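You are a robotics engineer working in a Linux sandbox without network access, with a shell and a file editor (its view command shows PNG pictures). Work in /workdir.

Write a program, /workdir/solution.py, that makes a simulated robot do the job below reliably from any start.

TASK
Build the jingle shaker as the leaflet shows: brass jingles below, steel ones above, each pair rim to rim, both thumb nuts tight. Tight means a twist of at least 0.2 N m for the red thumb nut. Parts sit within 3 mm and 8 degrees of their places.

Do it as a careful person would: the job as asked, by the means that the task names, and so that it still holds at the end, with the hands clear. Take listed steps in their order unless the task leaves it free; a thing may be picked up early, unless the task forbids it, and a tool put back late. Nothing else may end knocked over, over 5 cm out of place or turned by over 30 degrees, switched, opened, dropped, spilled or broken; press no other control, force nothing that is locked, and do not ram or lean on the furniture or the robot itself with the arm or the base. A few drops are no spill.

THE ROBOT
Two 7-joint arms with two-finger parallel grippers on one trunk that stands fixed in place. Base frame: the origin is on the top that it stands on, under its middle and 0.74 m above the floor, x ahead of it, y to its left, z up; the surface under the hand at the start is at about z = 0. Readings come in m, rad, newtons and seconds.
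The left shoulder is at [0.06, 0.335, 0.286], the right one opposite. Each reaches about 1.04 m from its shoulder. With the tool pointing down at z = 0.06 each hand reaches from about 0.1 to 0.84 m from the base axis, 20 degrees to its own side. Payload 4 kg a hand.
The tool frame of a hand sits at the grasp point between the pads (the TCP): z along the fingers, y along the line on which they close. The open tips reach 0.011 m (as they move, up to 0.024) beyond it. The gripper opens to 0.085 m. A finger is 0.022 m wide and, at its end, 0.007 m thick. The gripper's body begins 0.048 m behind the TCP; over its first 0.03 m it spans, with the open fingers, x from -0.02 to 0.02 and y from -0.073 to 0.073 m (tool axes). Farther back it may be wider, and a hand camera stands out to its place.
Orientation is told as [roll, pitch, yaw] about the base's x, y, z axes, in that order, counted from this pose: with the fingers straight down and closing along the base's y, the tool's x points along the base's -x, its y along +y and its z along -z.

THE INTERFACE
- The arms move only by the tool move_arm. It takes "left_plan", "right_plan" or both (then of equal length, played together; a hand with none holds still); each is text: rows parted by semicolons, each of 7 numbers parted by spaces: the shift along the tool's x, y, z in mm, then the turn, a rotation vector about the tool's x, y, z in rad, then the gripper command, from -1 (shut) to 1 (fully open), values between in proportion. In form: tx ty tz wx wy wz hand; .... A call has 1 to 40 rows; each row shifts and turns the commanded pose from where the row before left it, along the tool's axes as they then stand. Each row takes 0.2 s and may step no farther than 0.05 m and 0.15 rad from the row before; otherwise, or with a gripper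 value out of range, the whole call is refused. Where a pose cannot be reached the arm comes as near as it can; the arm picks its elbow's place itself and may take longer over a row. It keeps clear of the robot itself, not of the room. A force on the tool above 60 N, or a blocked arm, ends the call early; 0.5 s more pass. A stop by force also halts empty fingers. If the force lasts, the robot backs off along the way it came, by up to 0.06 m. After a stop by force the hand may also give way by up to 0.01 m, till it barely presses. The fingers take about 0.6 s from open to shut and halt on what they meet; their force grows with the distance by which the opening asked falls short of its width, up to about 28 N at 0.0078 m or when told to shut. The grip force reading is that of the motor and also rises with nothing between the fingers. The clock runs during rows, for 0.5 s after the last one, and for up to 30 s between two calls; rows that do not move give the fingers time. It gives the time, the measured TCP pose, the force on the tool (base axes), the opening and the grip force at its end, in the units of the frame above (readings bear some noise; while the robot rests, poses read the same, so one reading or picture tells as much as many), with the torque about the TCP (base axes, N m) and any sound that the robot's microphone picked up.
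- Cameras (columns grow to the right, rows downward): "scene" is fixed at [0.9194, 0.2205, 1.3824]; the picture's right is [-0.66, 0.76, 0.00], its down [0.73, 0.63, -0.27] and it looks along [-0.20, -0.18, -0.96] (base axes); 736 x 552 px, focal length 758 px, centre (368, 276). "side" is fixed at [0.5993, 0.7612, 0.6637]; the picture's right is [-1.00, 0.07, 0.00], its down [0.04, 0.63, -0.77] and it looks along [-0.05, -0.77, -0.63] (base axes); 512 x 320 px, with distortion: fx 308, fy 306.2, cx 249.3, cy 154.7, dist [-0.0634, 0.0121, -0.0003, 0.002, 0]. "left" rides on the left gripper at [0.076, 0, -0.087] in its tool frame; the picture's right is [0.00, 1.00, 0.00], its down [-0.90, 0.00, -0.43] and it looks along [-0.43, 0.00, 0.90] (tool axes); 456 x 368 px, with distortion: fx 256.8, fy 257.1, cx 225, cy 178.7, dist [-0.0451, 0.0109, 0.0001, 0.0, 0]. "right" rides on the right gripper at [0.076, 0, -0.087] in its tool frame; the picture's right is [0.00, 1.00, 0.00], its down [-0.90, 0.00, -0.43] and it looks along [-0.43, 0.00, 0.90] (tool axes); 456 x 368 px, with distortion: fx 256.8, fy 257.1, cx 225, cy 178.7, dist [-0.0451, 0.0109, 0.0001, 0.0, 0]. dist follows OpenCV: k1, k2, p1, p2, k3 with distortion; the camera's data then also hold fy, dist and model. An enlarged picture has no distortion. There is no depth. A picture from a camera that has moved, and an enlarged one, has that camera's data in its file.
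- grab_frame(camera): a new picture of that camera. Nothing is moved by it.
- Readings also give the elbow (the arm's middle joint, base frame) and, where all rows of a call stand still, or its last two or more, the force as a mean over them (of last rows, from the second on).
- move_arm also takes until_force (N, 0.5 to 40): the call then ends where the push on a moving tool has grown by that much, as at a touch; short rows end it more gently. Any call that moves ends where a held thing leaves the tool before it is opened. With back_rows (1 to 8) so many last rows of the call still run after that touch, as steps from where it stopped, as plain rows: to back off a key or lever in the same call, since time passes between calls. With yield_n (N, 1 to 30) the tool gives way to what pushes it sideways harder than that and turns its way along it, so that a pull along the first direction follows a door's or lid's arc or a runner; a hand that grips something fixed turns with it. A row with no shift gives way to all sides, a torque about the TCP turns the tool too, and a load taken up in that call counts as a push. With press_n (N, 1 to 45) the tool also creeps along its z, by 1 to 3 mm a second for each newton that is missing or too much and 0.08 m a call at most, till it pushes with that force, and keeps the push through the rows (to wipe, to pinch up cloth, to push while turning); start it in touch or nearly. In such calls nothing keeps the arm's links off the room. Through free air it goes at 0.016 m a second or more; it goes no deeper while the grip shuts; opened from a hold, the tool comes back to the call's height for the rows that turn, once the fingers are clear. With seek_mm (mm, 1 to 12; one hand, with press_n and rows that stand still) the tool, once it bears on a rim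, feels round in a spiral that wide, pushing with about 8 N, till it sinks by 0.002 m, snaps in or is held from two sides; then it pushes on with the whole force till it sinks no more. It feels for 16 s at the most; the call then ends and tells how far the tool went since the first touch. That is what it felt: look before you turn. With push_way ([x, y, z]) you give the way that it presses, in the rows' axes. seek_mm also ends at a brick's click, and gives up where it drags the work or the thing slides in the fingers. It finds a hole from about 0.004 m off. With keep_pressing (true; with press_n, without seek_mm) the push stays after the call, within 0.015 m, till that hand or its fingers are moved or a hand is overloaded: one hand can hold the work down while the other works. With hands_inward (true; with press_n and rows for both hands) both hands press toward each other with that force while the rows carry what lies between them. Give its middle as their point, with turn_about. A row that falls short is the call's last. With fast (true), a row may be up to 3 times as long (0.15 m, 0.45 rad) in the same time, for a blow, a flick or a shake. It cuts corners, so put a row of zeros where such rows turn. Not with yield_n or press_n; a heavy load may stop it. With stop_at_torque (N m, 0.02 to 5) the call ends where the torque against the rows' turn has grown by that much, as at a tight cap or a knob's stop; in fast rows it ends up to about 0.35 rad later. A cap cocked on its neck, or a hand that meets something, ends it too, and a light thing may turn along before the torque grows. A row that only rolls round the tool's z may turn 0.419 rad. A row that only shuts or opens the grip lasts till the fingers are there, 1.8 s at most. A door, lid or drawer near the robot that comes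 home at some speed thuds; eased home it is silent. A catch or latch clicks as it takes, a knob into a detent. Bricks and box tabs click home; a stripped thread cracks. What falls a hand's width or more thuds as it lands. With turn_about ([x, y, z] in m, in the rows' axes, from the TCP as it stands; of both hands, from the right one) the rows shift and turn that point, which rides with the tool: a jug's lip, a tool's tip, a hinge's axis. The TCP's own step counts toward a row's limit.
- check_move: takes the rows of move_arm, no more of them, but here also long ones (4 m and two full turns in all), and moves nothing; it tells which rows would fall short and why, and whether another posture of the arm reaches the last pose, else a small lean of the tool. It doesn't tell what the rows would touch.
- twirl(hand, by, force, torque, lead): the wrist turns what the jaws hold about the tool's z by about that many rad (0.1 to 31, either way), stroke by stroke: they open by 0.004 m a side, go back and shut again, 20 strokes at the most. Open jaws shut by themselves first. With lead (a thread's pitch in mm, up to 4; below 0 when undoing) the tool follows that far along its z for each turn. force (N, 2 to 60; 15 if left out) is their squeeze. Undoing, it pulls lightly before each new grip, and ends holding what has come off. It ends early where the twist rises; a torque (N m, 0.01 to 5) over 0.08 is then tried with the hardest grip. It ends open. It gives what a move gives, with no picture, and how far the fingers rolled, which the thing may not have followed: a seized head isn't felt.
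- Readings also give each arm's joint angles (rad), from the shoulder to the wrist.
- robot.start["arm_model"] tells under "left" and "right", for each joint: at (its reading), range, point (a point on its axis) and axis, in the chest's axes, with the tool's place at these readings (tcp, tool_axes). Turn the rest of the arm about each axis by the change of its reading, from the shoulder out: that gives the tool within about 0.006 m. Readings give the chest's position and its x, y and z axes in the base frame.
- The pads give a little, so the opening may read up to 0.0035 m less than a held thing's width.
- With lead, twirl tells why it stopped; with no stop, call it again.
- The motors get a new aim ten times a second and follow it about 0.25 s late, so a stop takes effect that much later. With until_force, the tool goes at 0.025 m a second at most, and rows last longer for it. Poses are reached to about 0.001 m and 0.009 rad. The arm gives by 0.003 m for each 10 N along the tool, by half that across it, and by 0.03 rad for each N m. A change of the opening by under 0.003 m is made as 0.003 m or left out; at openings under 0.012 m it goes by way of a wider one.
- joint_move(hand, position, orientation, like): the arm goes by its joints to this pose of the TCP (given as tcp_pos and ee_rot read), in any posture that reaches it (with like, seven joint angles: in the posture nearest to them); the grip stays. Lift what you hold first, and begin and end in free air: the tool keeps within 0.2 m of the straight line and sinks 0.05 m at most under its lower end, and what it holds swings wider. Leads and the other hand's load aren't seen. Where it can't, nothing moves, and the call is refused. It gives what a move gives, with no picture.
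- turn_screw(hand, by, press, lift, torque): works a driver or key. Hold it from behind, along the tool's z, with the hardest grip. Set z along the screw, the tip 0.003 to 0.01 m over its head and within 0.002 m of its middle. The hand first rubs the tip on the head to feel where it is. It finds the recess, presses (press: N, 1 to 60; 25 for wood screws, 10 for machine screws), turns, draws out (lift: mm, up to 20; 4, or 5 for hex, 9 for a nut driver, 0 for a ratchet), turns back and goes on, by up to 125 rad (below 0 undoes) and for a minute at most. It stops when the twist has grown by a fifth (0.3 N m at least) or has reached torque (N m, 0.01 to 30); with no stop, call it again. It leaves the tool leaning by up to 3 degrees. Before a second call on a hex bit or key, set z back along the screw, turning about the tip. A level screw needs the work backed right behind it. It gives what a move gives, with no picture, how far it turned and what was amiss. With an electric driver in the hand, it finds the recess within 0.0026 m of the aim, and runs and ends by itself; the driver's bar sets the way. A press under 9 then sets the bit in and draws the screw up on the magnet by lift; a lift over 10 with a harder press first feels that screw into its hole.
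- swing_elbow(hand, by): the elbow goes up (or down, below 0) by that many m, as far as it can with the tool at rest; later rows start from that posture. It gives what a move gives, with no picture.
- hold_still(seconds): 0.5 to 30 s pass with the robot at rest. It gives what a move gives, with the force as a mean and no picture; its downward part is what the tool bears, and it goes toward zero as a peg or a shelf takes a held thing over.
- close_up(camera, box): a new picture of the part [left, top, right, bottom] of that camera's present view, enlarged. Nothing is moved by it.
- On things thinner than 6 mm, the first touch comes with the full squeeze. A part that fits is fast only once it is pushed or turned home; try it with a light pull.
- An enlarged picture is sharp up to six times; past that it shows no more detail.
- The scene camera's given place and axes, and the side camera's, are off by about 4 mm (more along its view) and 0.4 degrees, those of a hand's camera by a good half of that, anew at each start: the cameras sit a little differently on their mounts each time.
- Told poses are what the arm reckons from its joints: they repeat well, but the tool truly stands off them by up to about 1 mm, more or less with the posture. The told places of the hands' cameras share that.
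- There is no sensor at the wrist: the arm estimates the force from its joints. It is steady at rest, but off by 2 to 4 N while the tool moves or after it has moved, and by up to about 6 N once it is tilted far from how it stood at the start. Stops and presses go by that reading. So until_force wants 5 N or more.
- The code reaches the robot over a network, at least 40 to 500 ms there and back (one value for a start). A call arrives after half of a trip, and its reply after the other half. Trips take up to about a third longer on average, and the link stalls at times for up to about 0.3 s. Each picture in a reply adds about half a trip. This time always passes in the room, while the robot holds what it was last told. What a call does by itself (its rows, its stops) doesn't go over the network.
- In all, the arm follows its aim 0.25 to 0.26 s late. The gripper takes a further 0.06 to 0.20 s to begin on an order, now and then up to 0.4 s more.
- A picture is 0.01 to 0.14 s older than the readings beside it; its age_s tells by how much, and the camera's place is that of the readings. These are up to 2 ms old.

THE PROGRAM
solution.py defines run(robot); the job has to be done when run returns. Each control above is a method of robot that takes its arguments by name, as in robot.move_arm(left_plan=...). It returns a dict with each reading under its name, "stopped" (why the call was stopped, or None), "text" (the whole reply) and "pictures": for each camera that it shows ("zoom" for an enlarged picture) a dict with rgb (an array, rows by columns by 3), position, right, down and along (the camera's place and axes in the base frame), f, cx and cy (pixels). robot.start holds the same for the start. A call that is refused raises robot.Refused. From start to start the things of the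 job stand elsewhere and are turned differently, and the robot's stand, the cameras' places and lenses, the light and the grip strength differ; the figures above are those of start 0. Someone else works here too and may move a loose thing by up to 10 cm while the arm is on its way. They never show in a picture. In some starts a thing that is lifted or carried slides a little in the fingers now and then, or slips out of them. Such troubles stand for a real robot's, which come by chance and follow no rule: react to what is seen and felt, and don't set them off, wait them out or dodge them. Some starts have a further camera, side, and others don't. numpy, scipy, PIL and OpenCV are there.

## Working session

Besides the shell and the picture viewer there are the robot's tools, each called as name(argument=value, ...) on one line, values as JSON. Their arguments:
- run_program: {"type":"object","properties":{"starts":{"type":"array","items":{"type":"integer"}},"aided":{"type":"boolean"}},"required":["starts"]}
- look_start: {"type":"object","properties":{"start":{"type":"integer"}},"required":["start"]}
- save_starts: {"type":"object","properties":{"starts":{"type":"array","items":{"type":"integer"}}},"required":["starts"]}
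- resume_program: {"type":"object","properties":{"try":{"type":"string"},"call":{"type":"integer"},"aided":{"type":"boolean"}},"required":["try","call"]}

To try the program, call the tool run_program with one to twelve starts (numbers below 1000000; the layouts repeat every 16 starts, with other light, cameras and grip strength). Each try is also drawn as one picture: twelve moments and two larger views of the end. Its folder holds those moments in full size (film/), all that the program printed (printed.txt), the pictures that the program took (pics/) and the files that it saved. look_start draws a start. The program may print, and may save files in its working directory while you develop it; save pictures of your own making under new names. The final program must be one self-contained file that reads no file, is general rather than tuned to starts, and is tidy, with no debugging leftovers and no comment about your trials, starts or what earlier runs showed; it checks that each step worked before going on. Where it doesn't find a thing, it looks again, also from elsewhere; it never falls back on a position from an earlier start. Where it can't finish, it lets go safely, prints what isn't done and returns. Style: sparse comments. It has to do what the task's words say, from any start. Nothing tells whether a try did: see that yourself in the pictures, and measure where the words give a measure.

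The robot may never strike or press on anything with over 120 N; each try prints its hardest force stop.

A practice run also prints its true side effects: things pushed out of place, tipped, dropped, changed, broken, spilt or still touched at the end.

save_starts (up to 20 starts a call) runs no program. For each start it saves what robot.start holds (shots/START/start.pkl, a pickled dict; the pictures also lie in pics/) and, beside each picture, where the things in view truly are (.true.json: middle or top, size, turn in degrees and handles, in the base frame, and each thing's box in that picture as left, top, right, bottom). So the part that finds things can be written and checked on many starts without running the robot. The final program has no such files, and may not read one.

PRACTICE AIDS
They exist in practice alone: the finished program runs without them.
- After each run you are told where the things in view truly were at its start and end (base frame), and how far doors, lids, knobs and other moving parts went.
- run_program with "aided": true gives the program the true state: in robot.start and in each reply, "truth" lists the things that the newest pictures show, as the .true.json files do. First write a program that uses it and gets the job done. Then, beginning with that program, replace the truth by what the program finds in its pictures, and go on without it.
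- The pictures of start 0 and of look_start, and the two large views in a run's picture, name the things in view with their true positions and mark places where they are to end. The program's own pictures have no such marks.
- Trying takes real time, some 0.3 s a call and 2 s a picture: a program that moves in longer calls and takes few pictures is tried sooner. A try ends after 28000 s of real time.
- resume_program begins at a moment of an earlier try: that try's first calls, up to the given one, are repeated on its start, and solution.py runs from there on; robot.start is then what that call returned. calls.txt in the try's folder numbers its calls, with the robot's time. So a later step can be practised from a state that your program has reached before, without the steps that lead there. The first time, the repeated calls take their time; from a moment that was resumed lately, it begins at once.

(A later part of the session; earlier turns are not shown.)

```bash
cd /workdir && cat src/i_job.py | head -520
```

```text
class Job(Bench):
    def goal(self, seat):
        return seat.carried(self.frame.p, self.frame.R)

    def berth(self, arm, goal, hold, steady=0.1, but=None):
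        """Cost and hand pose for letting go of a held part at a goal."""
        floor = 0.0 if goal.kind == "rail" else goal.p[2] - goal.shape.below
        obstacles = self.obstacles(arm, but, neighbour=False)
        return rank(arm, alike(goal), hold, grip_width(hold) + 0.008, obstacles, floor, steady=steady)

    def grasp(self, arm, part, hold, steady=0.1):
        obstacles = np.vstack([self.obstacles(arm, part, neighbour=False), part.ledges])
        opening = grip_width(part) + part.shape.gap
        return rank(arm, alike(part), hold, opening, obstacles, floor_under(part), True, steady, self.shunned)

    def way(self, part, goal, pitches=(0.0, 0.17, -0.17, 0.33, -0.33, 0.5)):
        """The cheapest way to take a part to a goal: its cost, the arm and the hold."""
        ways = []
        offsets = {"rail": (0.0, 0.03, -0.03, 0.06, -0.06), "dome": (0.0, 0.006, -0.006)}.get(part.kind, (0.0,))
        for arm, pitch, offset in itertools.product(self.arms, PINCH if lies_flat(part) else pitches, offsets):
            cost = 4 * min(pitch ** 2, 0.5) + 6 * (offset / part.shape.half[0]) ** 2
            if all(cost < known[0] for known in ways):
                hold = holding(part, pitch, offset)
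                for step, p, R in (self.grasp(arm, part, hold), self.berth(arm, goal, hold, but=part)):
                    cost += step + self.clash(arm, p, R)
                ways.append((cost, arm, hold))
        return min(ways, key=lambda way: way[0])

    def free_spots(self, part):
        """Poses for a part on the bare table, near the middle and apart from each other."""
        room = ndimage.distance_transform_edt(self.bare) * CELL
        for ball in self.obstacles(self.arms[0], part, neighbour=False):
            near = np.abs(GRID[:, 0, 0] - ball[0]) < 0.2
            room[near] = np.minimum(room[near], np.linalg.norm(GRID[near] - ball[:2], axis=-1) - ball[3])
        merit = np.minimum(room, part.shape.half[0] + 0.05) - 0.1 * np.linalg.norm(GRID - [0.52, 0.0], axis=-1)
        spots = []
        for _ in range(5):
            cell = np.unravel_index(merit.argmax(), merit.shape)
            spots.append(part.placed(np.r_[GRID[cell], part.shape.below], self.frame.R))
            merit[np.linalg.norm(GRID - GRID[cell], axis=-1) < 0.07] = -1
        return spots

    def next_carry(self, part, goal):
        """The arm and hold for a part's next carry, and a spot on the table if it can't go straight to its goal."""
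        cost, arm, hold = self.way(part, goal)
        LOG.say("way", cost, arm.name, hold.p, hold.tilt)  # dev
        if cost < 10:
            return arm, hold, None
        spots, steep = self.free_spots(part), (1.0, 1.15, -0.55, -0.7)
        if part.kind in ("spacer", "nut") and part.tilt > 1.2 and not part.laid:
            lying = [(spot.placed(spot.p * FLAT + part.shape.half[0] * UP + part.shape.below / 2 * across(heading(a)),
                                  turn(-np.pi / 2 * heading(a))), spot)
                     for spot in spots for a in np.arange(6 if part.kind == "spacer" else 12) * np.pi / 6]
            relays = [(self.way(*pair, steep)[0], self.way(part, pair[0], (1.57,)), pair[0]) for pair in lying]
        else:
            pitches = (0.0, 0.33, -0.33, 0.6) + (steep if part.tilt > 0.6 else ())
            relays = [(self.way(spot, goal)[0], self.way(part, spot, pitches), spot) for spot in spots]
        onward, way, spot = min(relays, key=lambda relay: relay[0] + relay[1][0])
        LOG.say("relay", way[0], onward, way[1].name, way[2].p, way[2].tilt, spot.p, spot.R[:, 2])  # dev
        if min(cost, way[0]) > 2 * HOPELESS:
            raise Setback("the %s cannot be reached" % part.kind)
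        return (arm, hold, None) if cost < way[0] + onward + 5 else (*way[1:], spot)

    def perches(self, rough):
        """A thing from the survey at each height where it may lie: a rail over the frame may be up on its posts."""
        if rough.kind != "rail" or rough.checked or gap_between(rough.spheres(), self.frame.spheres()) > 0.02:
            return [rough]
        raised = [rough.placed(rough.p + height * rough.ray) for height in (0.0, 0.03, 0.06, 0.09)]
        for each in raised:
            each.perch = each.p[2] - rough.p[2]
        return raised

    def inspect(self, rough):
        """Looks closely at a thing from the survey and puts what is found in its place."""
        distance, span = (0.3, 0.03) if rough.kind == "rail" else (0.21, 0.014)
        self.loose.remove(rough)
        self.duds.append(rough)
        perches = self.perches(rough)
        target = perches[len(perches) // 2].middle
        arm = min(self.arms, key=lambda arm: vantage(arm, target, distance, self.obstacles(arm, neighbour=False))[0]
                  + 10 * size(rough.p - arm.shoulder))
        try:
            self.look(arm, target, distance)
        except NoWay:
            return None
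        view = arm.photo(target, rough.shape.half[0] + span + 0.005)
        part = max((locate(view, each, span) for each in perches), key=lambda part: part.score - 0.1 * part.tilt)
        LOG.fit("inspect", part, view, rough)  # dev
        part.colour, part.checked, part.laid = paint_of(view, part), True, rough.laid
        seated = any(size(self.goal(seat).middle - part.middle) < 0.008 for seat in self.stack)
        if part.score < 0.55 or seated:
            return None
        self.loose = [old for old in self.loose if old.colour != part.colour or size(old.middle - part.middle) > 0.012]
        self.loose.append(part)
        self.duds.pop()
        part.ledges = ledges(view, part)
        return part

    def stray(self):
        """The part that was lost, if it has fallen on the frame."""
        top = max([BAR_TOP] + [part.p[2] for part in self.stack if part.kind == "rail"])
        for s in (0.028, -0.028, 0.084, -0.084) + (PINS if self.lost.kind == "nut" else ()):
            rough = self.goal(self.lost.placed(s * X + (top + self.lost.shape.below) * UP, EYE3, 0.0))
            if size((rough.p - self.lost.p) * FLAT) < 0.15 and rough.kind != "rail":
                rough.perch = top
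                self.loose.append(rough)
                part = self.inspect(rough)
                if part:
                    return part
        self.lost = None
        return None

    def fumbles(self, part):
        return sum(size((p - part.middle) * FLAT) < 0.025 for p, _ in self.shunned)

    def fetch(self, seat):
        """A loose part for a seat: a jingle that lies the wrong way up only if there is no other."""
        def doubt(part):
            misses = sum(size((dud.middle - part.middle) * FLAT) < 0.012 for dud in self.duds)
            return (1.0 if part.checked and part.kind != seat.kind else 0.1 * misses) + max(0.62 - part.score, 0)

        stray = self.lost and self.stray()
        if stray:
            return stray
        for effort, limit in enumerate((0.0, 0.15, 1.5)):
            if effort:
                self.survey(effort == 2)
            rough = [part for part in self.loose if part.colour == seat.colour and doubt(part) <= limit]
            rough.sort(key=lambda part: 10 * doubt(part) + size(part.p - self.frame.p) - 0.2 * part.checked + self.fumbles(part))
            for each in rough[:8]:
                part = self.inspect(each) if each in self.loose else None
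                if part and (part.kind, part.colour) == (seat.kind, seat.colour):
                    return part
            upside_down = [part for part in self.loose if part.colour == seat.colour and part.checked]
            if len(upside_down) >= (1 if effort == 2 else self.lacking(seat.colour)):
                return max(upside_down, key=lambda part: part.p[2] - 0.05 * part.tilt - 0.01 * self.fumbles(part))
        raise Setback("no %s %s is to be found" % (seat.colour, seat.kind))

    def pick(self, arm, part, hold):
        """Takes a part up; a grasp that fails is shunned in later tries."""
        pose = self.grasp(arm, part, hold)[1:]
        try:
            part = self.hover(arm, part, *pose)
            self.take(arm, part, hold)
        except Setback:
            self.shunned.append(pose)
            raise
        if part.kind in ("cup", "dome") and part.hull()[:, 2].min() > 0.016 and not part.perch:
            peg = part.p * FLAT + line(TRAY_TOP * UP, 0.023 * UP, 2)[0]
            self.rests = np.vstack([self.rests, balls(peg, 0.006)])

    def hover(self, arm, part, p, R):
        """Brings the open hand over a part and gives the part's pose as seen from there."""
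        self.make_room(arm, p, R)
        arm.opening = grip_width(part) + part.shape.gap
        self.travel(arm, p + 0.04 * UP, R, part)
        arm.go(p + 0.04 * UP, R, rest=1)
        view = arm.photo(part.middle, part.shape.half[0] + 0.014)
        self.loose.remove(part)
        seen = find_either_way(view, part, 0.005)
        LOG.fit("before pick", seen, view, part)  # dev
        if seen.kind != part.kind and seen.score > 0.6:
            self.loose.append(seen)
        if seen.kind != part.kind or seen.score < 0.5:
            raise Setback("the %s is not where it was" % part.kind)
        return seen.placed(R=turn(swing(seen.R[:, 2], UP)) @ seen.R) if seen.tilt < 0.04 else seen

    def take(self, arm, part, hold):
        _, p, R = self.grasp(arm, part, hold, steady=5.0)
        if lies_flat(part):
            p = self.pinch(arm, part, hold, p, R)
        else:
            arm.go(p + 0.03 * UP, R, 0.01)
            arm.go(p, R, 0.005, rest=1, touch=True, until_force=12)
            if arm.stopped or arm.p[2] > p[2] + 0.0025:
                raise Setback("the fingers met something beside the %s" % part.kind)
            arm.jaws(0.0)
        if abs(arm.width - grip_width(part)) > 0.0035:
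            raise Setback("the fingers did not close on the %s" % part.kind)
        arm.held = hold.placed(hold.p + (part.within(p, R).middle - hold.middle) * [1, 0, 1])
        cocked = part.kind == "rail" and part.perch
        arm.go(arm.aim_p + 0.02 * UP, turn(swing(part.R[:, 2], UP)) @ R if cocked else R, 0.006)

    def pinch(self, arm, part, hold, p, R):
        """Catches a dome that lies flat with the pads' lower corners, pressed down and closed lightly."""
        p = np.r_[p[:2], hand_pose(part.placed(np.r_[part.p[:2], floor_under(part) + 0.0006], R @ hold.R), hold)[0][2]]
        arm.go(p + 0.015 * UP, R, 0.01)
        for opening in (0.0424, 0.042, 0.0427):
            arm.jaws(0.0475)
            arm.settle(p + 0.004 * UP, R)
            arm.go(p - 0.003 * UP, R, 0.002, rest=1, touch=True)
            arm.go(np.r_[p[:2], arm.p[2] - 0.001], R, 0.002, rest=1, touch=True)
            with contextlib.suppress(Setback):
                arm.jaws(opening)
                arm.go(p + 0.008 * UP, R, 0.002, rest=1, touch=True)
                if arm.squeeze > 1.5:
                    return p
        raise Setback("the fingers slid over the dome")

    def is_hemmed_in(self, rail, goal):
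        """Whether a fallen rail has to be shifted before it can be gripped."""
        cost = self.way(rail, goal)[0] + 5 * len(self.shunned)
        return rail.tilt > 1.0 or rail.p[2] < 0.025 and cost > (15 if rail.laid else 4.5)

    def drag(self, rail, goal):
        """Draws a rail sideways, with the fingertips on its top: out of a tight spot, or over if it stands on edge."""
        self.loose.remove(rail)
        if rail.tilt > 1.0:
            rail = rail.placed(rail.middle + rail.shape.half[1] * UP, turn(UP * bearing(rail.R[:, 0])))
        shift = min((k * 0.045 * unit(rail.R[:, 1] * FLAT) for k in (-1, 1)),
                    key=lambda shift: self.way(rail.placed(rail.p + shift), goal)[0])
        holds = [rail.placed(tip_reach(0.05) * UP, tool(np.pi / 2, pitch).T) for pitch in (0.0, 0.25, -0.25)]
        (_, p, R), arm = min(((rank(arm, alike(rail), hold, 0.05, self.obstacles(arm, neighbour=False), 0.0), arm)
                              for arm in self.arms for hold in holds), key=lambda option: option[0][0])
        LOG.say("NOTE drag", _, arm.name, shift)  # dev
        self.make_room(arm, p, R)
        arm.opening = 0.05
        self.travel(arm, p + 0.02 * UP, R)
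        arm.go(p - 0.012 * UP, R, 0.002, rest=1, touch=True, until_force=12)
        arm.go(arm.p - 0.0025 * UP, R, 0.002, touch=True)
        arm.go(arm.aim_p + shift, R, 0.005, touch=True)
        self.rise(arm)
        rail.laid, self.shunned = True, []
        self.loose.append(rail.placed(rail.p + shift))

    def see_hold(self, arm, view=None):
        """Measures how a part sits in the hand; gives how far it has slid and swung."""
        guess = arm.held.carried(arm.p, arm.R)
        view = view or arm.photo(guess.middle, guess.shape.half[0] + 0.012)
        part = find_held(view, guess, arm.R)
        LOG.fit("hold", part, view, guess)  # dev
        if part.score < 0.4:
            raise Setback("the %s does not show in the hand" % part.kind)
        arm.held = part.within(arm.p, arm.R)
        return size(part.p - guess.p), size(part.R[:, 2] - guess.R[:, 2])

    def put_down(self, arm, goal=None):
        """Sets what the arm holds on the bare table."""
        goal = goal or min(self.free_spots(arm.held), key=lambda spot: self.berth(arm, spot, arm.held)[0])
        _, p, R = self.berth(arm, goal, arm.held)
        self.make_room(arm, p, R)
        self.travel(arm, p + 0.03 * UP, R)
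        arm.go(p + 0.03 * UP, R, rest=1)
        with contextlib.suppress(Setback):
            self.see_hold(arm)
        _, p, R = self.berth(arm, goal, arm.held, steady=5.0)
        arm.go(p + 0.01 * UP, R, 0.01)
        arm.go(p + 0.0003 * UP, R, 0.003, rest=1, touch=True, until_force=10)
        part = arm.held.carried(arm.p, arm.R).placed(score=1.0)
        part.laid, part.perch = True, 0.0
        self.let_go(arm)
        self.loose.append(part)

    def meeting(self, giver, hold):
        """Poses in which the two hands face each other, fingers crosswise, with the held part between them."""
        options, away = [], giver.held.R[:, 2] * np.sign(giver.held.R[2, 2])
        for x, angle, sign in itertools.product((0.5, 0.56), np.arange(24) * np.pi / 12, (-1, 1)):
            R = turn(angle * Y) @ turn(swing(away, -giver.side * Y))
            p, wide = [x, 0.0, 0.32] - R @ giver.held.p, sign * unit(R[:, 1] * [1, 0, 1])
            S = np.column_stack([wide, np.cross(giver.side * Y, wide), giver.side * Y])
            poses = (p, R), (other_way_up(giver.held.carried(p, R)).p - S @ hold.p, S)
            options.append((sum(arm.strain(q, T) + crowding(q[None], T[None], hand_boxes(0.06), balls(self.leaflet, 0.04))[0]
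                                for arm, (q, T) in zip((giver, self.other(giver)), poses)), poses))
        LOG.say("NOTE meeting", min(o[0] for o in options))  # dev
        return min(options, key=lambda option: option[0])[1]

    def turn_over(self, part):
        """Picks a part up and passes it to the other hand, which takes it from its underside; gives that arm."""
        pitches = PINCH if lies_flat(part) else np.pi * (part.kind == "nut") + np.arange(-2, 3) * 0.16
        ways = [(arm, holding(part, pitch), np.sin(pitch) ** 2) for arm in self.arms for pitch in pitches]
        giver, hold, _ = min(ways, key=lambda way: self.grasp(way[0], part, way[1])[0] + way[2])
        self.pick(giver, part, hold)
        self.rise(giver)
        self.see_hold(giver)
        taker, hold = self.other(giver), holding(other_way_up(giver.held), 0.0)
        (p, R), (q, S) = self.meeting(giver, hold)
        self.travel(giver, p - 0.08 * R[:, 2], R)
        taker.opening = grip_width(part) + 0.02
        self.travel(taker, q - 0.08 * S[:, 2], S)
        giver.settle(p, R)
        taker.go(q, S, 0.005, rest=1, until_force=15)
        taker.jaws(0.0)
        if abs(taker.width - grip_width(part)) < 0.0035:
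            giver.held, taker.held = None, hold
        free = giver if taker.held else taker
        free.jaws(grip_width(part) + 0.02)
        for arm in (free, self.other(free)):
            arm.go(arm.aim_p - 0.08 * arm.aim_R[:, 2], step=0.02)
        if free is taker:
            raise Setback("the other hand missed the %s" % part.kind)
        return taker

    def let_go(self, arm):
        arm.held = None
        arm.jaws(min(arm.width + 0.009, 0.085))
        self.rise(arm)

    def rise(self, arm):
        height = SAFE + lowest(arm.aim_R, envelope(arm.width, arm.held))
        if arm.aim_p[2] < height - 0.002:
            arm.go(np.r_[arm.aim_p[:2], height], step=0.014, rest=1)

    def stand_beside(self, arm, p, R, tip):
        """Goes to the place nearest over a pose from which a post's tip shows beside the held part."""
        p = np.r_[p[:2], SAFE + lowest(R, envelope(arm.width, arm.held))]
        axes = np.array([unit(R[:, 0] * FLAT), unit(R[:, 1] * FLAT), UP])
        place = p - 0.027 * axes[0]
        if arm.held.kind == "rail":
            offsets = lattice([-0.22, 0.045, 0.035], [0.16, 0.085, 0.035], (20, 5, 1))
            places = p + np.vstack([offsets, offsets * [1, -1, 1]]) @ axes
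            shown = arm.sees(places, R, tip + lattice([-0.012, -0.008, -0.02], [0.012, 0.008, 0.0]) @ axes)
            place = places[np.argmin(arm.strain(places, R) + 50 * np.linalg.norm(places - p, axis=1) + HOPELESS * ~shown)]
        self.travel(arm, place, R)
        arm.go(place, R, rest=1)

    def sight(self, arm, seat):
        """From just beside the post, measures both the frame and the part in the hand."""
        for _ in range(3):
            cost, p, R = self.berth(arm, self.goal(seat), arm.held, steady=1.0)
            if cost > HOPELESS:
                self.put_down(arm)
                raise Setback("the %s cannot be put on as it is held" % seat.kind)
            self.make_room(arm, p, R)
            post = BOLTS[int(self.frame.R[:, 0] @ R[:, 0] > 0)] if seat.kind == "rail" else seat.p[0]
            tip = post * X + post_top(seat) * UP
            self.stand_beside(arm, p, R, self.frame.world(tip))
            before, wide = self.frame, arm.photo()
            try:
                self.frame = self.sight_frame(wide.without(arm.load()))
            except Setback:
                self.survey()
                continue
            if size(self.frame.world(0.1 * X) - before.world(0.1 * X)) + size(self.frame.p - before.p) > 0.012:
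                continue
            self.see_hold(arm, wide if seat.kind == "rail" else None)
            if seat.kind != "rail":
                views = [view.without(arm.load(0.001)) for view in (wide, arm.photo(self.frame.world(tip), 0.025))]
                self.frame = refine(views, self.frame, **ON_TABLE)
                LOG.fit("post", self.frame, views[1], before)  # dev
                return
            if self.sight_bolts(arm, p, R, tip):
                return
        raise Setback("the frame is not to be seen from the hand")

    def sight_bolts(self, arm, p, R, first):
        """Fixes the frame's pose by the tips of its bolts; tells whether both showed."""
        tips = {}
        for tip in (first, first * [-1, 1, 1]):
            if tips:
                self.stand_beside(arm, p, R, self.frame.world(tip))
            view = arm.photo(self.frame.world(tip), 0.025).without(arm.load())
            seen = best(refine([view], guess, **ON_TABLE) for guess in (self.frame, match(view, self.frame, 0.01)))
            LOG.fit("bolt", seen, view, self.frame)  # dev
            if seen.score < 0.45:
                return False
            tips[tip[0]] = seen.world(tip) * FLAT
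        span = tips[BOLTS[1]] - tips[BOLTS[0]]
        LOG.say("NOTE bolt", seen.score, size(span), np.degrees(wrap(bearing(span) - bearing(self.frame.R[:, 0]))))  # dev
        self.frame = self.frame.placed(sum(tips.values()) / 2, turn(UP * bearing(span)))
        return abs(size(span) - np.ptp(BOLTS)) < 0.002

    def ease_down(self, arm, p, R, step=0.002):
        """Lowers the hand to a place, circling a little where its load catches; tells whether it got there."""
        for first in (True, False):
            arm.go(p, R, step, rest=1, touch=True, until_force=14)
            if not arm.stopped and arm.p[2] < p[2] + 0.85 * step:
                return True
            if first:
                LOG.say("NOTE wiggle", arm.held.kind, arm.p[2] - p[2])  # dev
                centre = np.r_[p[:2], max(p[2], arm.p[2] - 0.0015)]
                circles = [(centre + 0.0016 * np.sin(k * np.pi / 32) * heading(k * np.pi / 4), R) for k in range(33)]
                arm.play(circles, touch=True, until_force=14)
        return False

    def thread(self, arm, seat, nudge):
        """Lowers the held part over the tip of its post; tells whether it went on."""
        _, p, R = self.berth(arm, self.goal(seat), arm.held, steady=5.0)
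        mouth = p[2] + (R @ arm.held.p)[2] + (0.0042 if seat.kind == "dome" else -seat.shape.below)
        level = np.r_[p[:2], p[2] + post_top(seat) - mouth] + nudge
        entry = level - {"nut": 0.004, "rail": 0.006}.get(seat.kind, 0.008) * UP
        arm.go(np.r_[level[:2], arm.aim_p[2]], R, 0.02)
        arm.settle(level + 0.003 * UP, R, 0.01)
        on = self.ease_down(arm, entry, R)
        if on and seat.kind == "rail":
            # A closing spiral centres the bolts in the holes, so the rail passes the ledge where their threads end.
            arm.play([(entry + 0.00007 * k * heading(k * np.pi / 4), R) for k in range(31, 0, -1)], touch=True, until_force=14)
            on = self.ease_down(arm, level - 0.019 * UP, R)
        shift, swung = self.see_hold(arm)
        if seat.kind == "rail":
            on &= arm.held.carried(arm.p, arm.R).world(np.outer(BOLTS, X))[:, 2].max() < BOLT_TOP - 0.004
            LOG.say("NOTE ends", arm.held.carried(arm.p, arm.R).world(np.outer(BOLTS, X))[:, 2])  # dev
        else:
            on &= shift < 0.002 and swung < 0.1
        if not on: LOG.say("NOT ON", shift, swung)  # dev
        if seat.kind == "nut":
            return on or self.has_caught(arm, seat)
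        height = max(self.berth(arm, self.goal(seat), arm.held, steady=5.0)[1][2] + 0.0005, post_top(seat) - 0.0465)
        return on and self.ease_down(arm, np.r_[level[:2], height], R, 0.005)

    def has_caught(self, arm, seat):
        """Whether the frame follows a light pull on the held nut, as it does once the thread has taken."""
        low, rail = arm.p, self.goal(SEATS[-3])
        arm.go(low + 0.008 * UP, step=0.004, rest=1, touch=True)
        view = arm.photo().without(arm.load())
        raised = rail.placed(rail.p + 0.004 * UP, rail.R @ turn(-0.025 * np.sign(seat.p[0]) * Y))
        down, up = (refine([view], guess, **ON_TABLE).score for guess in (rail, raised))
        LOG.say("NOTE caught", view.n, down, up)  # dev
        if up > down:
            arm.go(low, step=0.002, rest=1, touch=True)
        return up > down

    def is_seated(self, arm, seat, looks=(None, 0.9)):
        """Whether a seat is filled, judged from where the hand stands and then from elsewhere."""
        for roll in looks:
            if roll is not None:
                self.look(arm, self.goal(seat).middle, 0.28 if seat.kind == "rail" else 0.2, roll)
                with contextlib.suppress(Setback):
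                    self.frame = self.sight_frame(arm.photo())
            goal = self.goal(seat)
            view = arm.photo(goal.middle, seat.shape.half[0] + 0.012)
            part = find_either_way(view, goal, 0.003)
            LOG.fit("seat", part, view, goal)  # dev
            level = part.tilt < 0.14 and abs(part.R[2, 0]) * part.shape.half[0] < 0.003
            near = size(part.p - goal.p) < (0.007 if seat.kind == "dome" else 0.004)
            if part.kind == seat.kind and part.score > (0.65 if seat.kind == "rail" else 0.5) and near and level:
                return True
        return False

    def mount(self, seat):
        """Brings one part to its seat."""
        if self.unsure and self.is_seated(self.unsure, seat, (0.0, 0.9)):
            return
        self.unsure = None
        for _ in range(4):
            part = self.fetch(seat)
            if part.kind != seat.kind or part.tilt > 2.1:
                arm = self.turn_over(part)
                break
            if part.kind == "rail" and self.is_hemmed_in(part, self.goal(seat)):
                self.drag(part, self.goal(seat))
                continue
            arm, hold, spot = self.next_carry(part, self.goal(seat))
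            self.pick(arm, part, hold)
            if spot is None:
                break
            self.put_down(arm, spot)
        else:
            raise Setback("the %s is out of reach" % seat.kind)
        for attempt in range(6):
            self.sight(arm, seat)
            self.unsure = arm
            if self.thread(arm, seat, 0.0008 * heading(1.7 * attempt) * (attempt > 1)):
                self.let_go(arm)
                if self.is_seated(arm, seat):
                    return
                raise Setback("the %s is not in its place" % seat.kind)
            self.rise(arm)
        raise Setback("the %s does not go on" % seat.kind)

    def stances(self, seat, handholds):
        """The arm that best turns a nut and its pose, and where and how the other hand steadies the frame."""
        nut, options = self.goal(seat), []
        for arm, helper in (self.arms, self.arms[::-1]):
            cost, p, R = rank(arm, alike(nut), holding(nut, 0.0), 0.04, self.obstacles(arm, neighbour=False), 0.0)
            swept = np.vstack([arm.spheres(p + z * UP, R @ turn(UP * a), 0.06) for z in (0.0, 0.03) for a in np.linspace(-1.2, 1.2, 7)])
            obstacles = self.obstacles(helper, neighbour=False)
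            for handhold, pitch in itertools.product(handholds, (0.0, 0.15, -0.15, 0.3, -0.3)):
                for body in alike(self.goal(handhold)):
                    more, q, S = rank(helper, [body], holding(body, pitch), grip_width(body) + body.shape.gap, obstacles, 0.0)
                    near = over(-gap_between(swept, helper.spheres(q, S, 0.06)), -0.05, 0.015)
                    options.append((cost + more + near + pitch ** 2 + handholds[handhold], arm, (p, R), handhold, (q, S)))
                    LOG.opts = getattr(LOG, "opts", []) + [(options[-1][0], arm.name[0], handhold.kind, cost, more, gap_between(swept, helper.spheres(q, S, 0.06)), pitch)]  # dev
        LOG.say("stances", [tuple(round(float(v), 3) if not isinstance(v, str) else v for v in min(o for o in LOG.opts if o[2] == k.kind)) for k in handholds]); LOG.opts = []  # dev
        return min(options, key=lambda option: option[0])[1:]

    def reach_round(self, arm, seat, p, R):
        """Brings the open fingers round a nut on its bolt, or round the top rail's end; gives the hand's place."""
        goal = self.goal(seat)
        arm.opening = grip_width(seat) + seat.shape.gap
        self.travel(arm, p + 0.03 * UP, R, limit=HOPELESS)
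        arm.go(p + 0.03 * UP, R, rest=1)
        if seat.kind == "nut":
            p = p + self.see_nut(arm, seat).p - goal.p
        arm.go(p + 0.018 * UP, R, 0.01)
        arm.go(p, R, 0.004, rest=1, touch=True, until_force=12)
        if arm.stopped or arm.p[2] > p[2] + 0.003:
            raise Setback("the fingers met something at the %s" % seat.kind)
        return p

    def see_nut(self, arm, seat):
        goal = self.goal(seat)
        view = arm.photo(goal.middle, 0.032)
        nut = best(find_again(view, goal.placed(np.r_[goal.p[:2], z]), 0.012) for z in (0.105, 0.1085, 0.112))
        LOG.fit("nut", nut, view, goal)  # dev
        if nut.score < 0.45:
            raise Setback("the nut is not where it was")
        seat.p[2] = nut.p[2]
        return nut

    def stroke(self, arm, p, R, ends, step, torque):
        """Rolls the open hand to one angle, grips the nut and turns it to another; gives the arm's clearance at both."""
        arm.opening = grip_width(SEATS[-1]) + 0.009
        back = ends[0] - rotvec(R.T @ arm.aim_R)[2]
        arm.play(arm.rolled(back) + [(p, R @ turn(UP * ends[0]))], touch=True)
        clear = arm.clearance()
        arm.opening = 0.0
        arm.play(arm.rolled(ends[1] - ends[0], step), touch=True, stop_at_torque=torque)
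        if arm.width < grip_width(SEATS[-1]) - 0.004:
            raise Setback("the fingers lost the nut")
        return clear, arm.clearance()

    def run_down(self, arm, p, R, travel):
        """Turns a nut home and on, till it resists hard or the fingers slip; strokes grow while the elbow stays clear."""
        ends, turned = np.array([-0.4, 0.4]), 0.0
        while turned * LEAD < travel + 0.0006:
            clear = self.stroke(arm, p - min(turned * LEAD, travel) * UP, R, ends, 0.41, 2.2 * TIGHT)
            if arm.stopped:
                break
            turned += ends[1] - ends[0]
            ends = np.clip(ends + [-0.4, 0.4] * (np.array(clear) > 0.04), -1.2, 1.2)
```

```bash
cd /workdir && sed -n 520,640p src/i_job.py; cat src/h_bench.py
```

```text
            ends = np.clip(ends + [-0.4, 0.4] * (np.array(clear) > 0.04), -1.2, 1.2)

    def withstands(self, arm, p, R):
        """Whether a nut stops a slow stroke with more than the twist that counts as tight."""
        for end in (0.3, 0.4, 0.35):
            self.stroke(arm, p, R, (-end, end), 0.08, 1.2 * TIGHT)
            if "torque" in (arm.stopped or ""):
                return True
        return False

    def tighten(self, seat, handholds):
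        arm = self.stances(seat, handholds)[0]
        self.look(arm, self.frame.world(0.05 * UP), 0.26, 0.0)
        self.frame = self.sight_frame(arm.photo(self.frame.world(0.05 * UP), 0.15))
        arm, (p, R), handhold, helper_pose = self.stances(seat, handholds)
        helper, offset, proofs = self.other(arm), p - self.goal(seat).p, 0
        handholds[handhold] += 8
        self.park(arm)
        self.reach_round(helper, handhold, *helper_pose)
        helper.jaws(0.0)
        for _ in range(6):
            p = self.reach_round(arm, seat, self.goal(seat).p + offset, R)
            travel = max(seat.p[2] - NUT_HOME, 0.0)
            self.run_down(arm, p, R, travel)
            proofs = proofs + 1 if self.withstands(arm, p - travel * UP, R) else 0
            LOG.say("NOTE proofs", proofs, travel)  # dev
            self.let_go(arm)
            if proofs == 2:
                break
        nut = self.see_nut(arm, seat)
        self.park(arm)
        self.let_go(helper)
        if not proofs or nut.p[2] > NUT_HOME + 0.002:
            raise Setback("the nut is not tight")

    def free_hands(self):
        """Lets go of the frame, and sets down what is still held."""
        for arm in self.arms:
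            arm.read(self.robot.hold_still(seconds=0.5))
            if arm.held and arm.width < grip_width(arm.held) - 0.005:
                self.lost, arm.held = arm.held.carried(arm.p, arm.R), None
            if not arm.held and arm.squeeze > 0.8:
                arm.jaws(min(max(arm.opening, arm.width + 0.008), 0.085))
            with contextlib.suppress(Setback):
                self.rise(arm)
        for arm in self.arms:
            if arm.held:
                self.put_down(arm)

    def persist(self, step, *args, tries=9):
        for attempt in range(tries):
            try:
                if attempt:
                    self.free_hands()
                    self.survey()
                return step(*args)
            except (Setback, self.robot.Refused) as trouble:
                last = trouble
                print("Setback:", trouble)
        raise Setback(last)

    def prepare(self):
        self.wake()
        self.survey()
        for arm in self.arms[::-1]:
            self.calibrate(arm)
        self.align_scene()

    def build(self):
        self.persist(self.prepare)
        for seat in SEATS[len(self.stack):]:
            LOG.state(self)  # dev
            LOG.say("=== SEAT", len(self.stack), seat.colour, seat.kind, seat.p, "t", LOG.t)  # dev
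            self.lost, self.unsure, self.duds, self.shunned = None, None, [], []
            self.persist(self.mount, seat)
            self.stack.append(seat.placed(seat.p.copy()))
        far, near = self.stack[-2:]
        for nut, handholds in ((near, {far: 0}), (far, {RAIL_END: 0, near: 3})):
            LOG.say("=== TIGHTEN t", LOG.t); LOG.state(self)  # dev
            with contextlib.suppress(Setback):
                self.persist(self.tighten, nut, handholds, tries=4)
                self.tight += 1

    def leave(self):
        self.free_hands()
        self.park_both()


def post_top(seat):
    return PIN_TOP if seat.kind in ("cup", "dome") else BOLT_TOP


def run(robot):
    job = Job(robot)
    with contextlib.suppress(Setback):
        job.build()
    for _ in range(3):
        with contextlib.suppress(Setback, robot.Refused):
            job.leave()
            break
    missing = ["%s %s" % (seat.colour, seat.kind) for seat in SEATS[len(job.stack):]]
    if missing or job.tight < 2:
        print("Not done. Parts not put on: %s. Nuts not tight: %d." % (", ".join(missing) or "none", 2 - job.tight))
    else:
        print("The shaker is built and both nuts are tight.")
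LAYERS = [("brass", "cup", PINS, 0.0234), ("brass", "dome", PINS, 0.024), ("black", "spacer", BOLTS, 0.044),
          ("yellow", "rail", (0.0,), 0.054), ("steel", "cup", PINS, 0.0594), ("steel", "dome", PINS, 0.06),
          ("black", "spacer", BOLTS, 0.08), ("green", "rail", (0.0,), 0.09), ("red", "nut", BOLTS, 0.1118)]
SEATS = [Body(kind, s * X + z * UP, EYE3, colour) for colour, kind, posts, z in LAYERS for s in posts]
RAIL_END = Body("rail", BOLTS[1] * X + 0.09 * UP)
NUT_HOME, LEAD, TIGHT = 0.105, 0.001 / (2 * np.pi), 0.2


class Bench:
    """What is known of the table, and how to look at it and move over it."""

    def __init__(self, robot):
        self.robot = robot
        self.arms = [Arm(robot, "left"), Arm(robot, "right")]
        self.frame, self.stack, self.loose, self.lost, self.unsure, self.tight = None, [], [], None, None, 0
        self.leaflet, self.rests, self.duds, self.shunned = np.zeros((0, 3)), np.zeros((0, 4)), [], []
        self.table = np.zeros(GRID.shape[:2], bool)
        self.bare = self.table.copy()
        self.scene_mount = np.zeros(6)

    def other(self, arm):
        return self.arms[arm is self.arms[0]]

    def lacking(self, colour):
        return sum(seat.colour == colour for seat in SEATS[len(self.stack):])

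    def likely(self):
        """The best of the loose things, of each colour no more than there can be."""
        ranked = sorted(self.loose, key=lambda part: -part.score - part.checked)
        return [part for k, part in enumerate(ranked)
                if part.score > 0.55 and sum(each.colour == part.colour for each in ranked[:k]) < self.lacking(part.colour)]

    def obstacles(self, arm, but=None, neighbour=True):
        things = [balls(self.leaflet, 0.02), balls(line(0 * UP, 0.7 * UP, 12)[0], 0.06), self.rests]
        things += [balls(line(each.shoulder * FLAT, each.shoulder, 8)[0], 0.055) for each in self.arms]
        things += [balls(self.other(arm).shoulder + line(-0.1 * UP, 0.25 * UP, 10)[0], 0.07)]
        things += [part.spheres() + [0, 0, 0, 0.003] for part in self.likely() if part is not but]
        things += [self.frame.spheres()] if self.frame else []
        things += [self.other(arm).spheres() + [0, 0, 0, 0.02]] if neighbour else []
        return np.vstack(things)

    def travel(self, arm, p, R, but=None, limit=np.inf):
        """Up to a safe height, across, and down to a pose; higher where something is in the way."""
        arm.raise_elbow()
        boxes, obstacles = envelope(arm.width, arm.held), self.obstacles(arm, but)
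        start, routes = (arm.aim_p, arm.aim_R), []
        for lift in (0.0, 0.05, 0.1, 0.15, 0.2, 0.25):
            ends = []
            for q, S in (start, (p, R)):
                heights = np.linspace(max(q[2], SAFE + lowest(S, boxes)), max(q[2], SAFE + lowest(S, boxes) + lift), 9)
                ends.append(max(((np.r_[q[:2], z], S) for z in heights),
                                key=lambda pose: pose[0][2] - 10 * max(arm.posture(*pose)[0] - 0.71, 0)))
            way = arm.path(*ends, 0.03 if arm.held else 0.045)
            q, S = (np.array(each) for each in zip(*way))
            cost = 4 * lift + (0.1 * arm.strain(q, S) + crowding(q, S, boxes, obstacles, 0.008)).max()
            routes.append((cost, ends, way))
            if cost < 4 * lift + 0.3:
                break
        cost, ends, way = min(routes, key=lambda route: route[0])
        LOG.say("  travel", arm.name, p, "cost %.1f" % cost, len(routes))  # dev
        if cost > limit:
            raise NoWay("the way is blocked")
        rise = arm.path(start, ends[0], 0.02) if size(ends[0][0] - start[0]) > 0.001 else []
        low = np.r_[p[:2], max(p[2], SAFE + lowest(R, boxes))]
        arm.glide(rise + way + arm.path(ends[1], (low, R), 0.025))
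        if low[2] > p[2] + 0.001:
            arm.go(p, R, 0.005, until_force=25)

    def rest_pose(self, arm, aside=False):
        p = np.array([0.25, 0.645 * arm.side, 0.4] if aside else [0.47, 0.42 * arm.side, 0.39])
        return p, tool(bearing(p - arm.shoulder) + np.pi)

    def park(self, arm, aside=False):
        p, R = self.rest_pose(arm, aside)
        if size(arm.p - p) > 0.02:
            self.travel(arm, p, R)
            if abs(arm.joints[2]) > 1.3 and not arm.held and self.other(arm).p[1] * arm.side < 0:
                arm.unwind()
                self.travel(arm, p, R)

    def clash(self, arm, p, R):
        """A penalty for a pose that comes near the other arm at rest."""
        return over(-gap_between(arm.spheres(p, R), self.other(arm).spheres(*self.rest_pose(self.other(arm)))), -0.06, 0.06)

    def make_room(self, arm, p, R):
        self.park(self.other(arm), arm.name == "right" and self.clash(arm, p, R) + self.clash(arm, arm.p, arm.R) > 0)

    def park_both(self):
        for arm in sorted(self.arms, key=lambda arm: arm.p[1] * arm.side):
            self.park(arm)

    def wake(self):
        """Brings both arms from wherever they start to their resting posture."""
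        for arm in self.arms:
            arm.opening = 0.06
            arm.go(np.r_[arm.p[:2], max(arm.p[2], 0.36)])
        for arm in self.arms:
            self.park(arm)

    def scene_view(self):
        view = View(self.robot.grab_frame(camera="scene")["pictures"]["scene"], self.scene_mount)
        LOG.view(None, view)  # dev
        return view.without([cloud for arm in self.arms for cloud in arm.outline()])

    def sweep(self):
        """Pictures from the hands, high over the table."""
        views = []
        for arm in self.arms:
            for x, y, pitch in ((0.47, 0.42, 0.0), (0.62, 0.3, 0.45), (0.56, 0.05, 0.3), (0.42, 0.12, 0.0)):
                p = np.array([x, y * arm.side, 0.34])
                self.travel(arm, p, tool(bearing(p - arm.shoulder) + np.pi, pitch))
                views.append(arm.photo().without(arm.load(0.003) + self.other(arm).outline()))
            self.park(arm)
        return views

    def survey(self, thorough=False):
        """Finds roughly where everything is, from the scene camera and if need be from the hands."""
        self.park_both()
        charts = [Chart(view) for view in [self.scene_view()] + (self.sweep() if thorough else [])]
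        for chart in charts:
            self.table |= ndimage.binary_dilation(chart.table(), iterations=4)
        self.bare = charts[0].maps["table"] * charts[0].seen > 0.5
        frame = next((f for f in (chart.frame(self.table) for chart in charts) if f.score > 0.72), None)
        leaflet = frame and next((card for score, card in (chart.leaflet(frame.p) for chart in charts) if score > 0.6), None)
        LOG.say("survey", thorough, frame and (frame.score, frame.p, bearing(frame.R[:, 0])), leaflet is not None)  # dev
        if not thorough and (frame is None or leaflet is None and not len(self.leaflet)):
            return self.survey(True)
        if frame is None:
            raise Setback("the frame is not to be seen")
        if leaflet is not None:
            self.leaflet = leaflet
            for arm in self.arms:
                arm.hazards = leaflet[leaflet[:, 2] > 0.1]
        if not self.frame or size(frame.world(0.2 * X) - self.frame.world(0.2 * X)) + size(frame.p - self.frame.p) > 0.025:
            frame.stack, self.frame = self.stack, frame
        self.list_parts(charts)

    def list_parts(self, charts):
        found, columns = [], [lattice([-0.07, -0.07, 0.0], [0.07, 0.07, 0.7])]
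        columns += [arm.shoulder * FLAT + lattice([-0.05, -0.05, 0.0], [0.05, 0.05, 0.3]) for arm in self.arms]
        handle = self.frame.world(lattice([0.12, -0.017, 0.0], [0.22, 0.017, BAR_TOP]))
        placed = [seat.carried(self.frame.p, self.frame.R) for seat in self.stack]
        likes = {"brass": ("yellow",), "black": ("steel", "yellow", "green")}
        for colour in ("yellow", "green", "brass", "steel", "black", "red"):
            if not self.lacking(colour):
                continue
            clouds = columns + [part.hull(0.003) for part in placed + found if part.colour in (colour, *likes.get(colour, ()))]
            clouds += [self.leaflet] + ([handle] if colour == "red" else [self.frame.hull()] if colour == "black" else [])
            for chart in charts:
                find = chart.rails if COLOUR_KINDS[colour] == ("rail",) else chart.discs
                for part in find(colour, self.table, clouds):
                    twins = [old for old in found if old.colour == colour and size(old.middle - part.middle) < 0.018]
                    found = [old for old in found if old not in twins] + [best(twins + [part])]
        for k, part in enumerate(found):
            for old in self.loose:
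                if old.colour == part.colour and size((old.middle - part.middle) * FLAT) < 0.008:
                    found[k] = old if old.checked else best([part, old])
        self.loose = found
        if not len(self.rests):
            rests = [part.world(lattice([-0.082, -0.024, -0.01], [0.082, 0.024, -0.01], (2, 7, 1)))
                     for part in found if part.kind == "rail"]
            self.rests = balls(np.vstack(rests + [np.zeros((0, 3))]) * FLAT + 0.012 * UP, 0.009)
        LOG.say("loose", *["%s %.2f (%.3f %.3f);" % (b.colour, b.score, *b.middle[:2]) for b in found])  # dev

    def look(self, arm, target, distance, roll=None):
        arm.opening = arm.opening if arm.held else 0.056
        cost, p, R = vantage(arm, target, distance, self.obstacles(arm, neighbour=False), roll)
        if cost > HOPELESS:
            raise NoWay("there is no place to look from")
        self.make_room(arm, p, R)
        self.travel(arm, p, R, limit=2 * HOPELESS)
        arm.go(p, R, rest=1)

    def sight_frame(self, view):
        """The frame in a wide view, near where it was thought to be."""
        guess = self.frame.placed()
        guess.marks = [part for part in self.stack if part.colour == "green"]
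        frame = refine([view], guess, **ON_TABLE, widths=(4.0, 3.0, 2.0, 1.5))
        if frame.score < 0.6:
            turned = (guess.placed(R=turn(UP * a) @ guess.R) for a in np.arange(-8, 9) * 0.012)
            moved = refine([view], best(match(view, body, 0.025) for body in turned), **ON_TABLE)
            frame = moved if moved.score > frame.score + 0.1 else frame
        LOG.fit("sight_frame", frame, view, self.frame)  # dev
        if frame.score < 0.45:
            raise Setback("the frame is not where it was")
        return self.frame.placed(frame.p, frame.R)

    def calibrate(self, arm):
        """Fits the camera's mounting and the frame's pose to views from three sides, two from each."""
        wide, close = [], []
        for roll, aside in ((-1.4, -1), (-1.4, 1), (0.0, 1), (0.0, -1), (1.4, -1), (1.4, 1)):
            self.look(arm, self.frame.world(0.05 * UP + 0.06 * aside * Y), 0.26, roll)
            wide.append(arm.photo(self.frame.world(0.05 * UP), 0.15))
            self.frame = self.sight_frame(wide[-1])
            close += [arm.photo(self.frame.world(s * X + 0.095 * UP), 0.025) for s in BOLTS]
        frame = refine(wide, self.frame, **ON_TABLE, widths=(14.0, 9.0, 5.0, 3.0, 2.0), remount=True)
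        for view in close:
            view.remount(wide[0].mount)
        frame = refine(wide + close, frame, **ON_TABLE, widths=(6.0, 4.0, 3.0, 2.0, 1.5), remount=True)
        worst = min(refine([view], frame, 1e-6, 1e-6, widths=(1.5,)).score for view in wide)
        LOG.say("calibrate", arm.name, wide[0].mount * 1000, frame.p, bearing(frame.R[:, 0]), frame.score, worst)  # dev
        if worst < 0.45:
            raise Setback("the views of the frame do not agree")
        arm.mount, self.frame = wide[0].mount, frame

    def align_scene(self):
        self.park_both()
        view = self.scene_view()
        fit = refine([view], self.frame, 1e-6, 1e-6, widths=(9.0, 6.0, 4.0, 2.0), remount=True)
        LOG.say("scene mount", view.mount * 1000, fit.score)  # dev
        if fit.score > 0.35:
            self.scene_mount = view.mount
        self.list_parts([Chart(view)])
```

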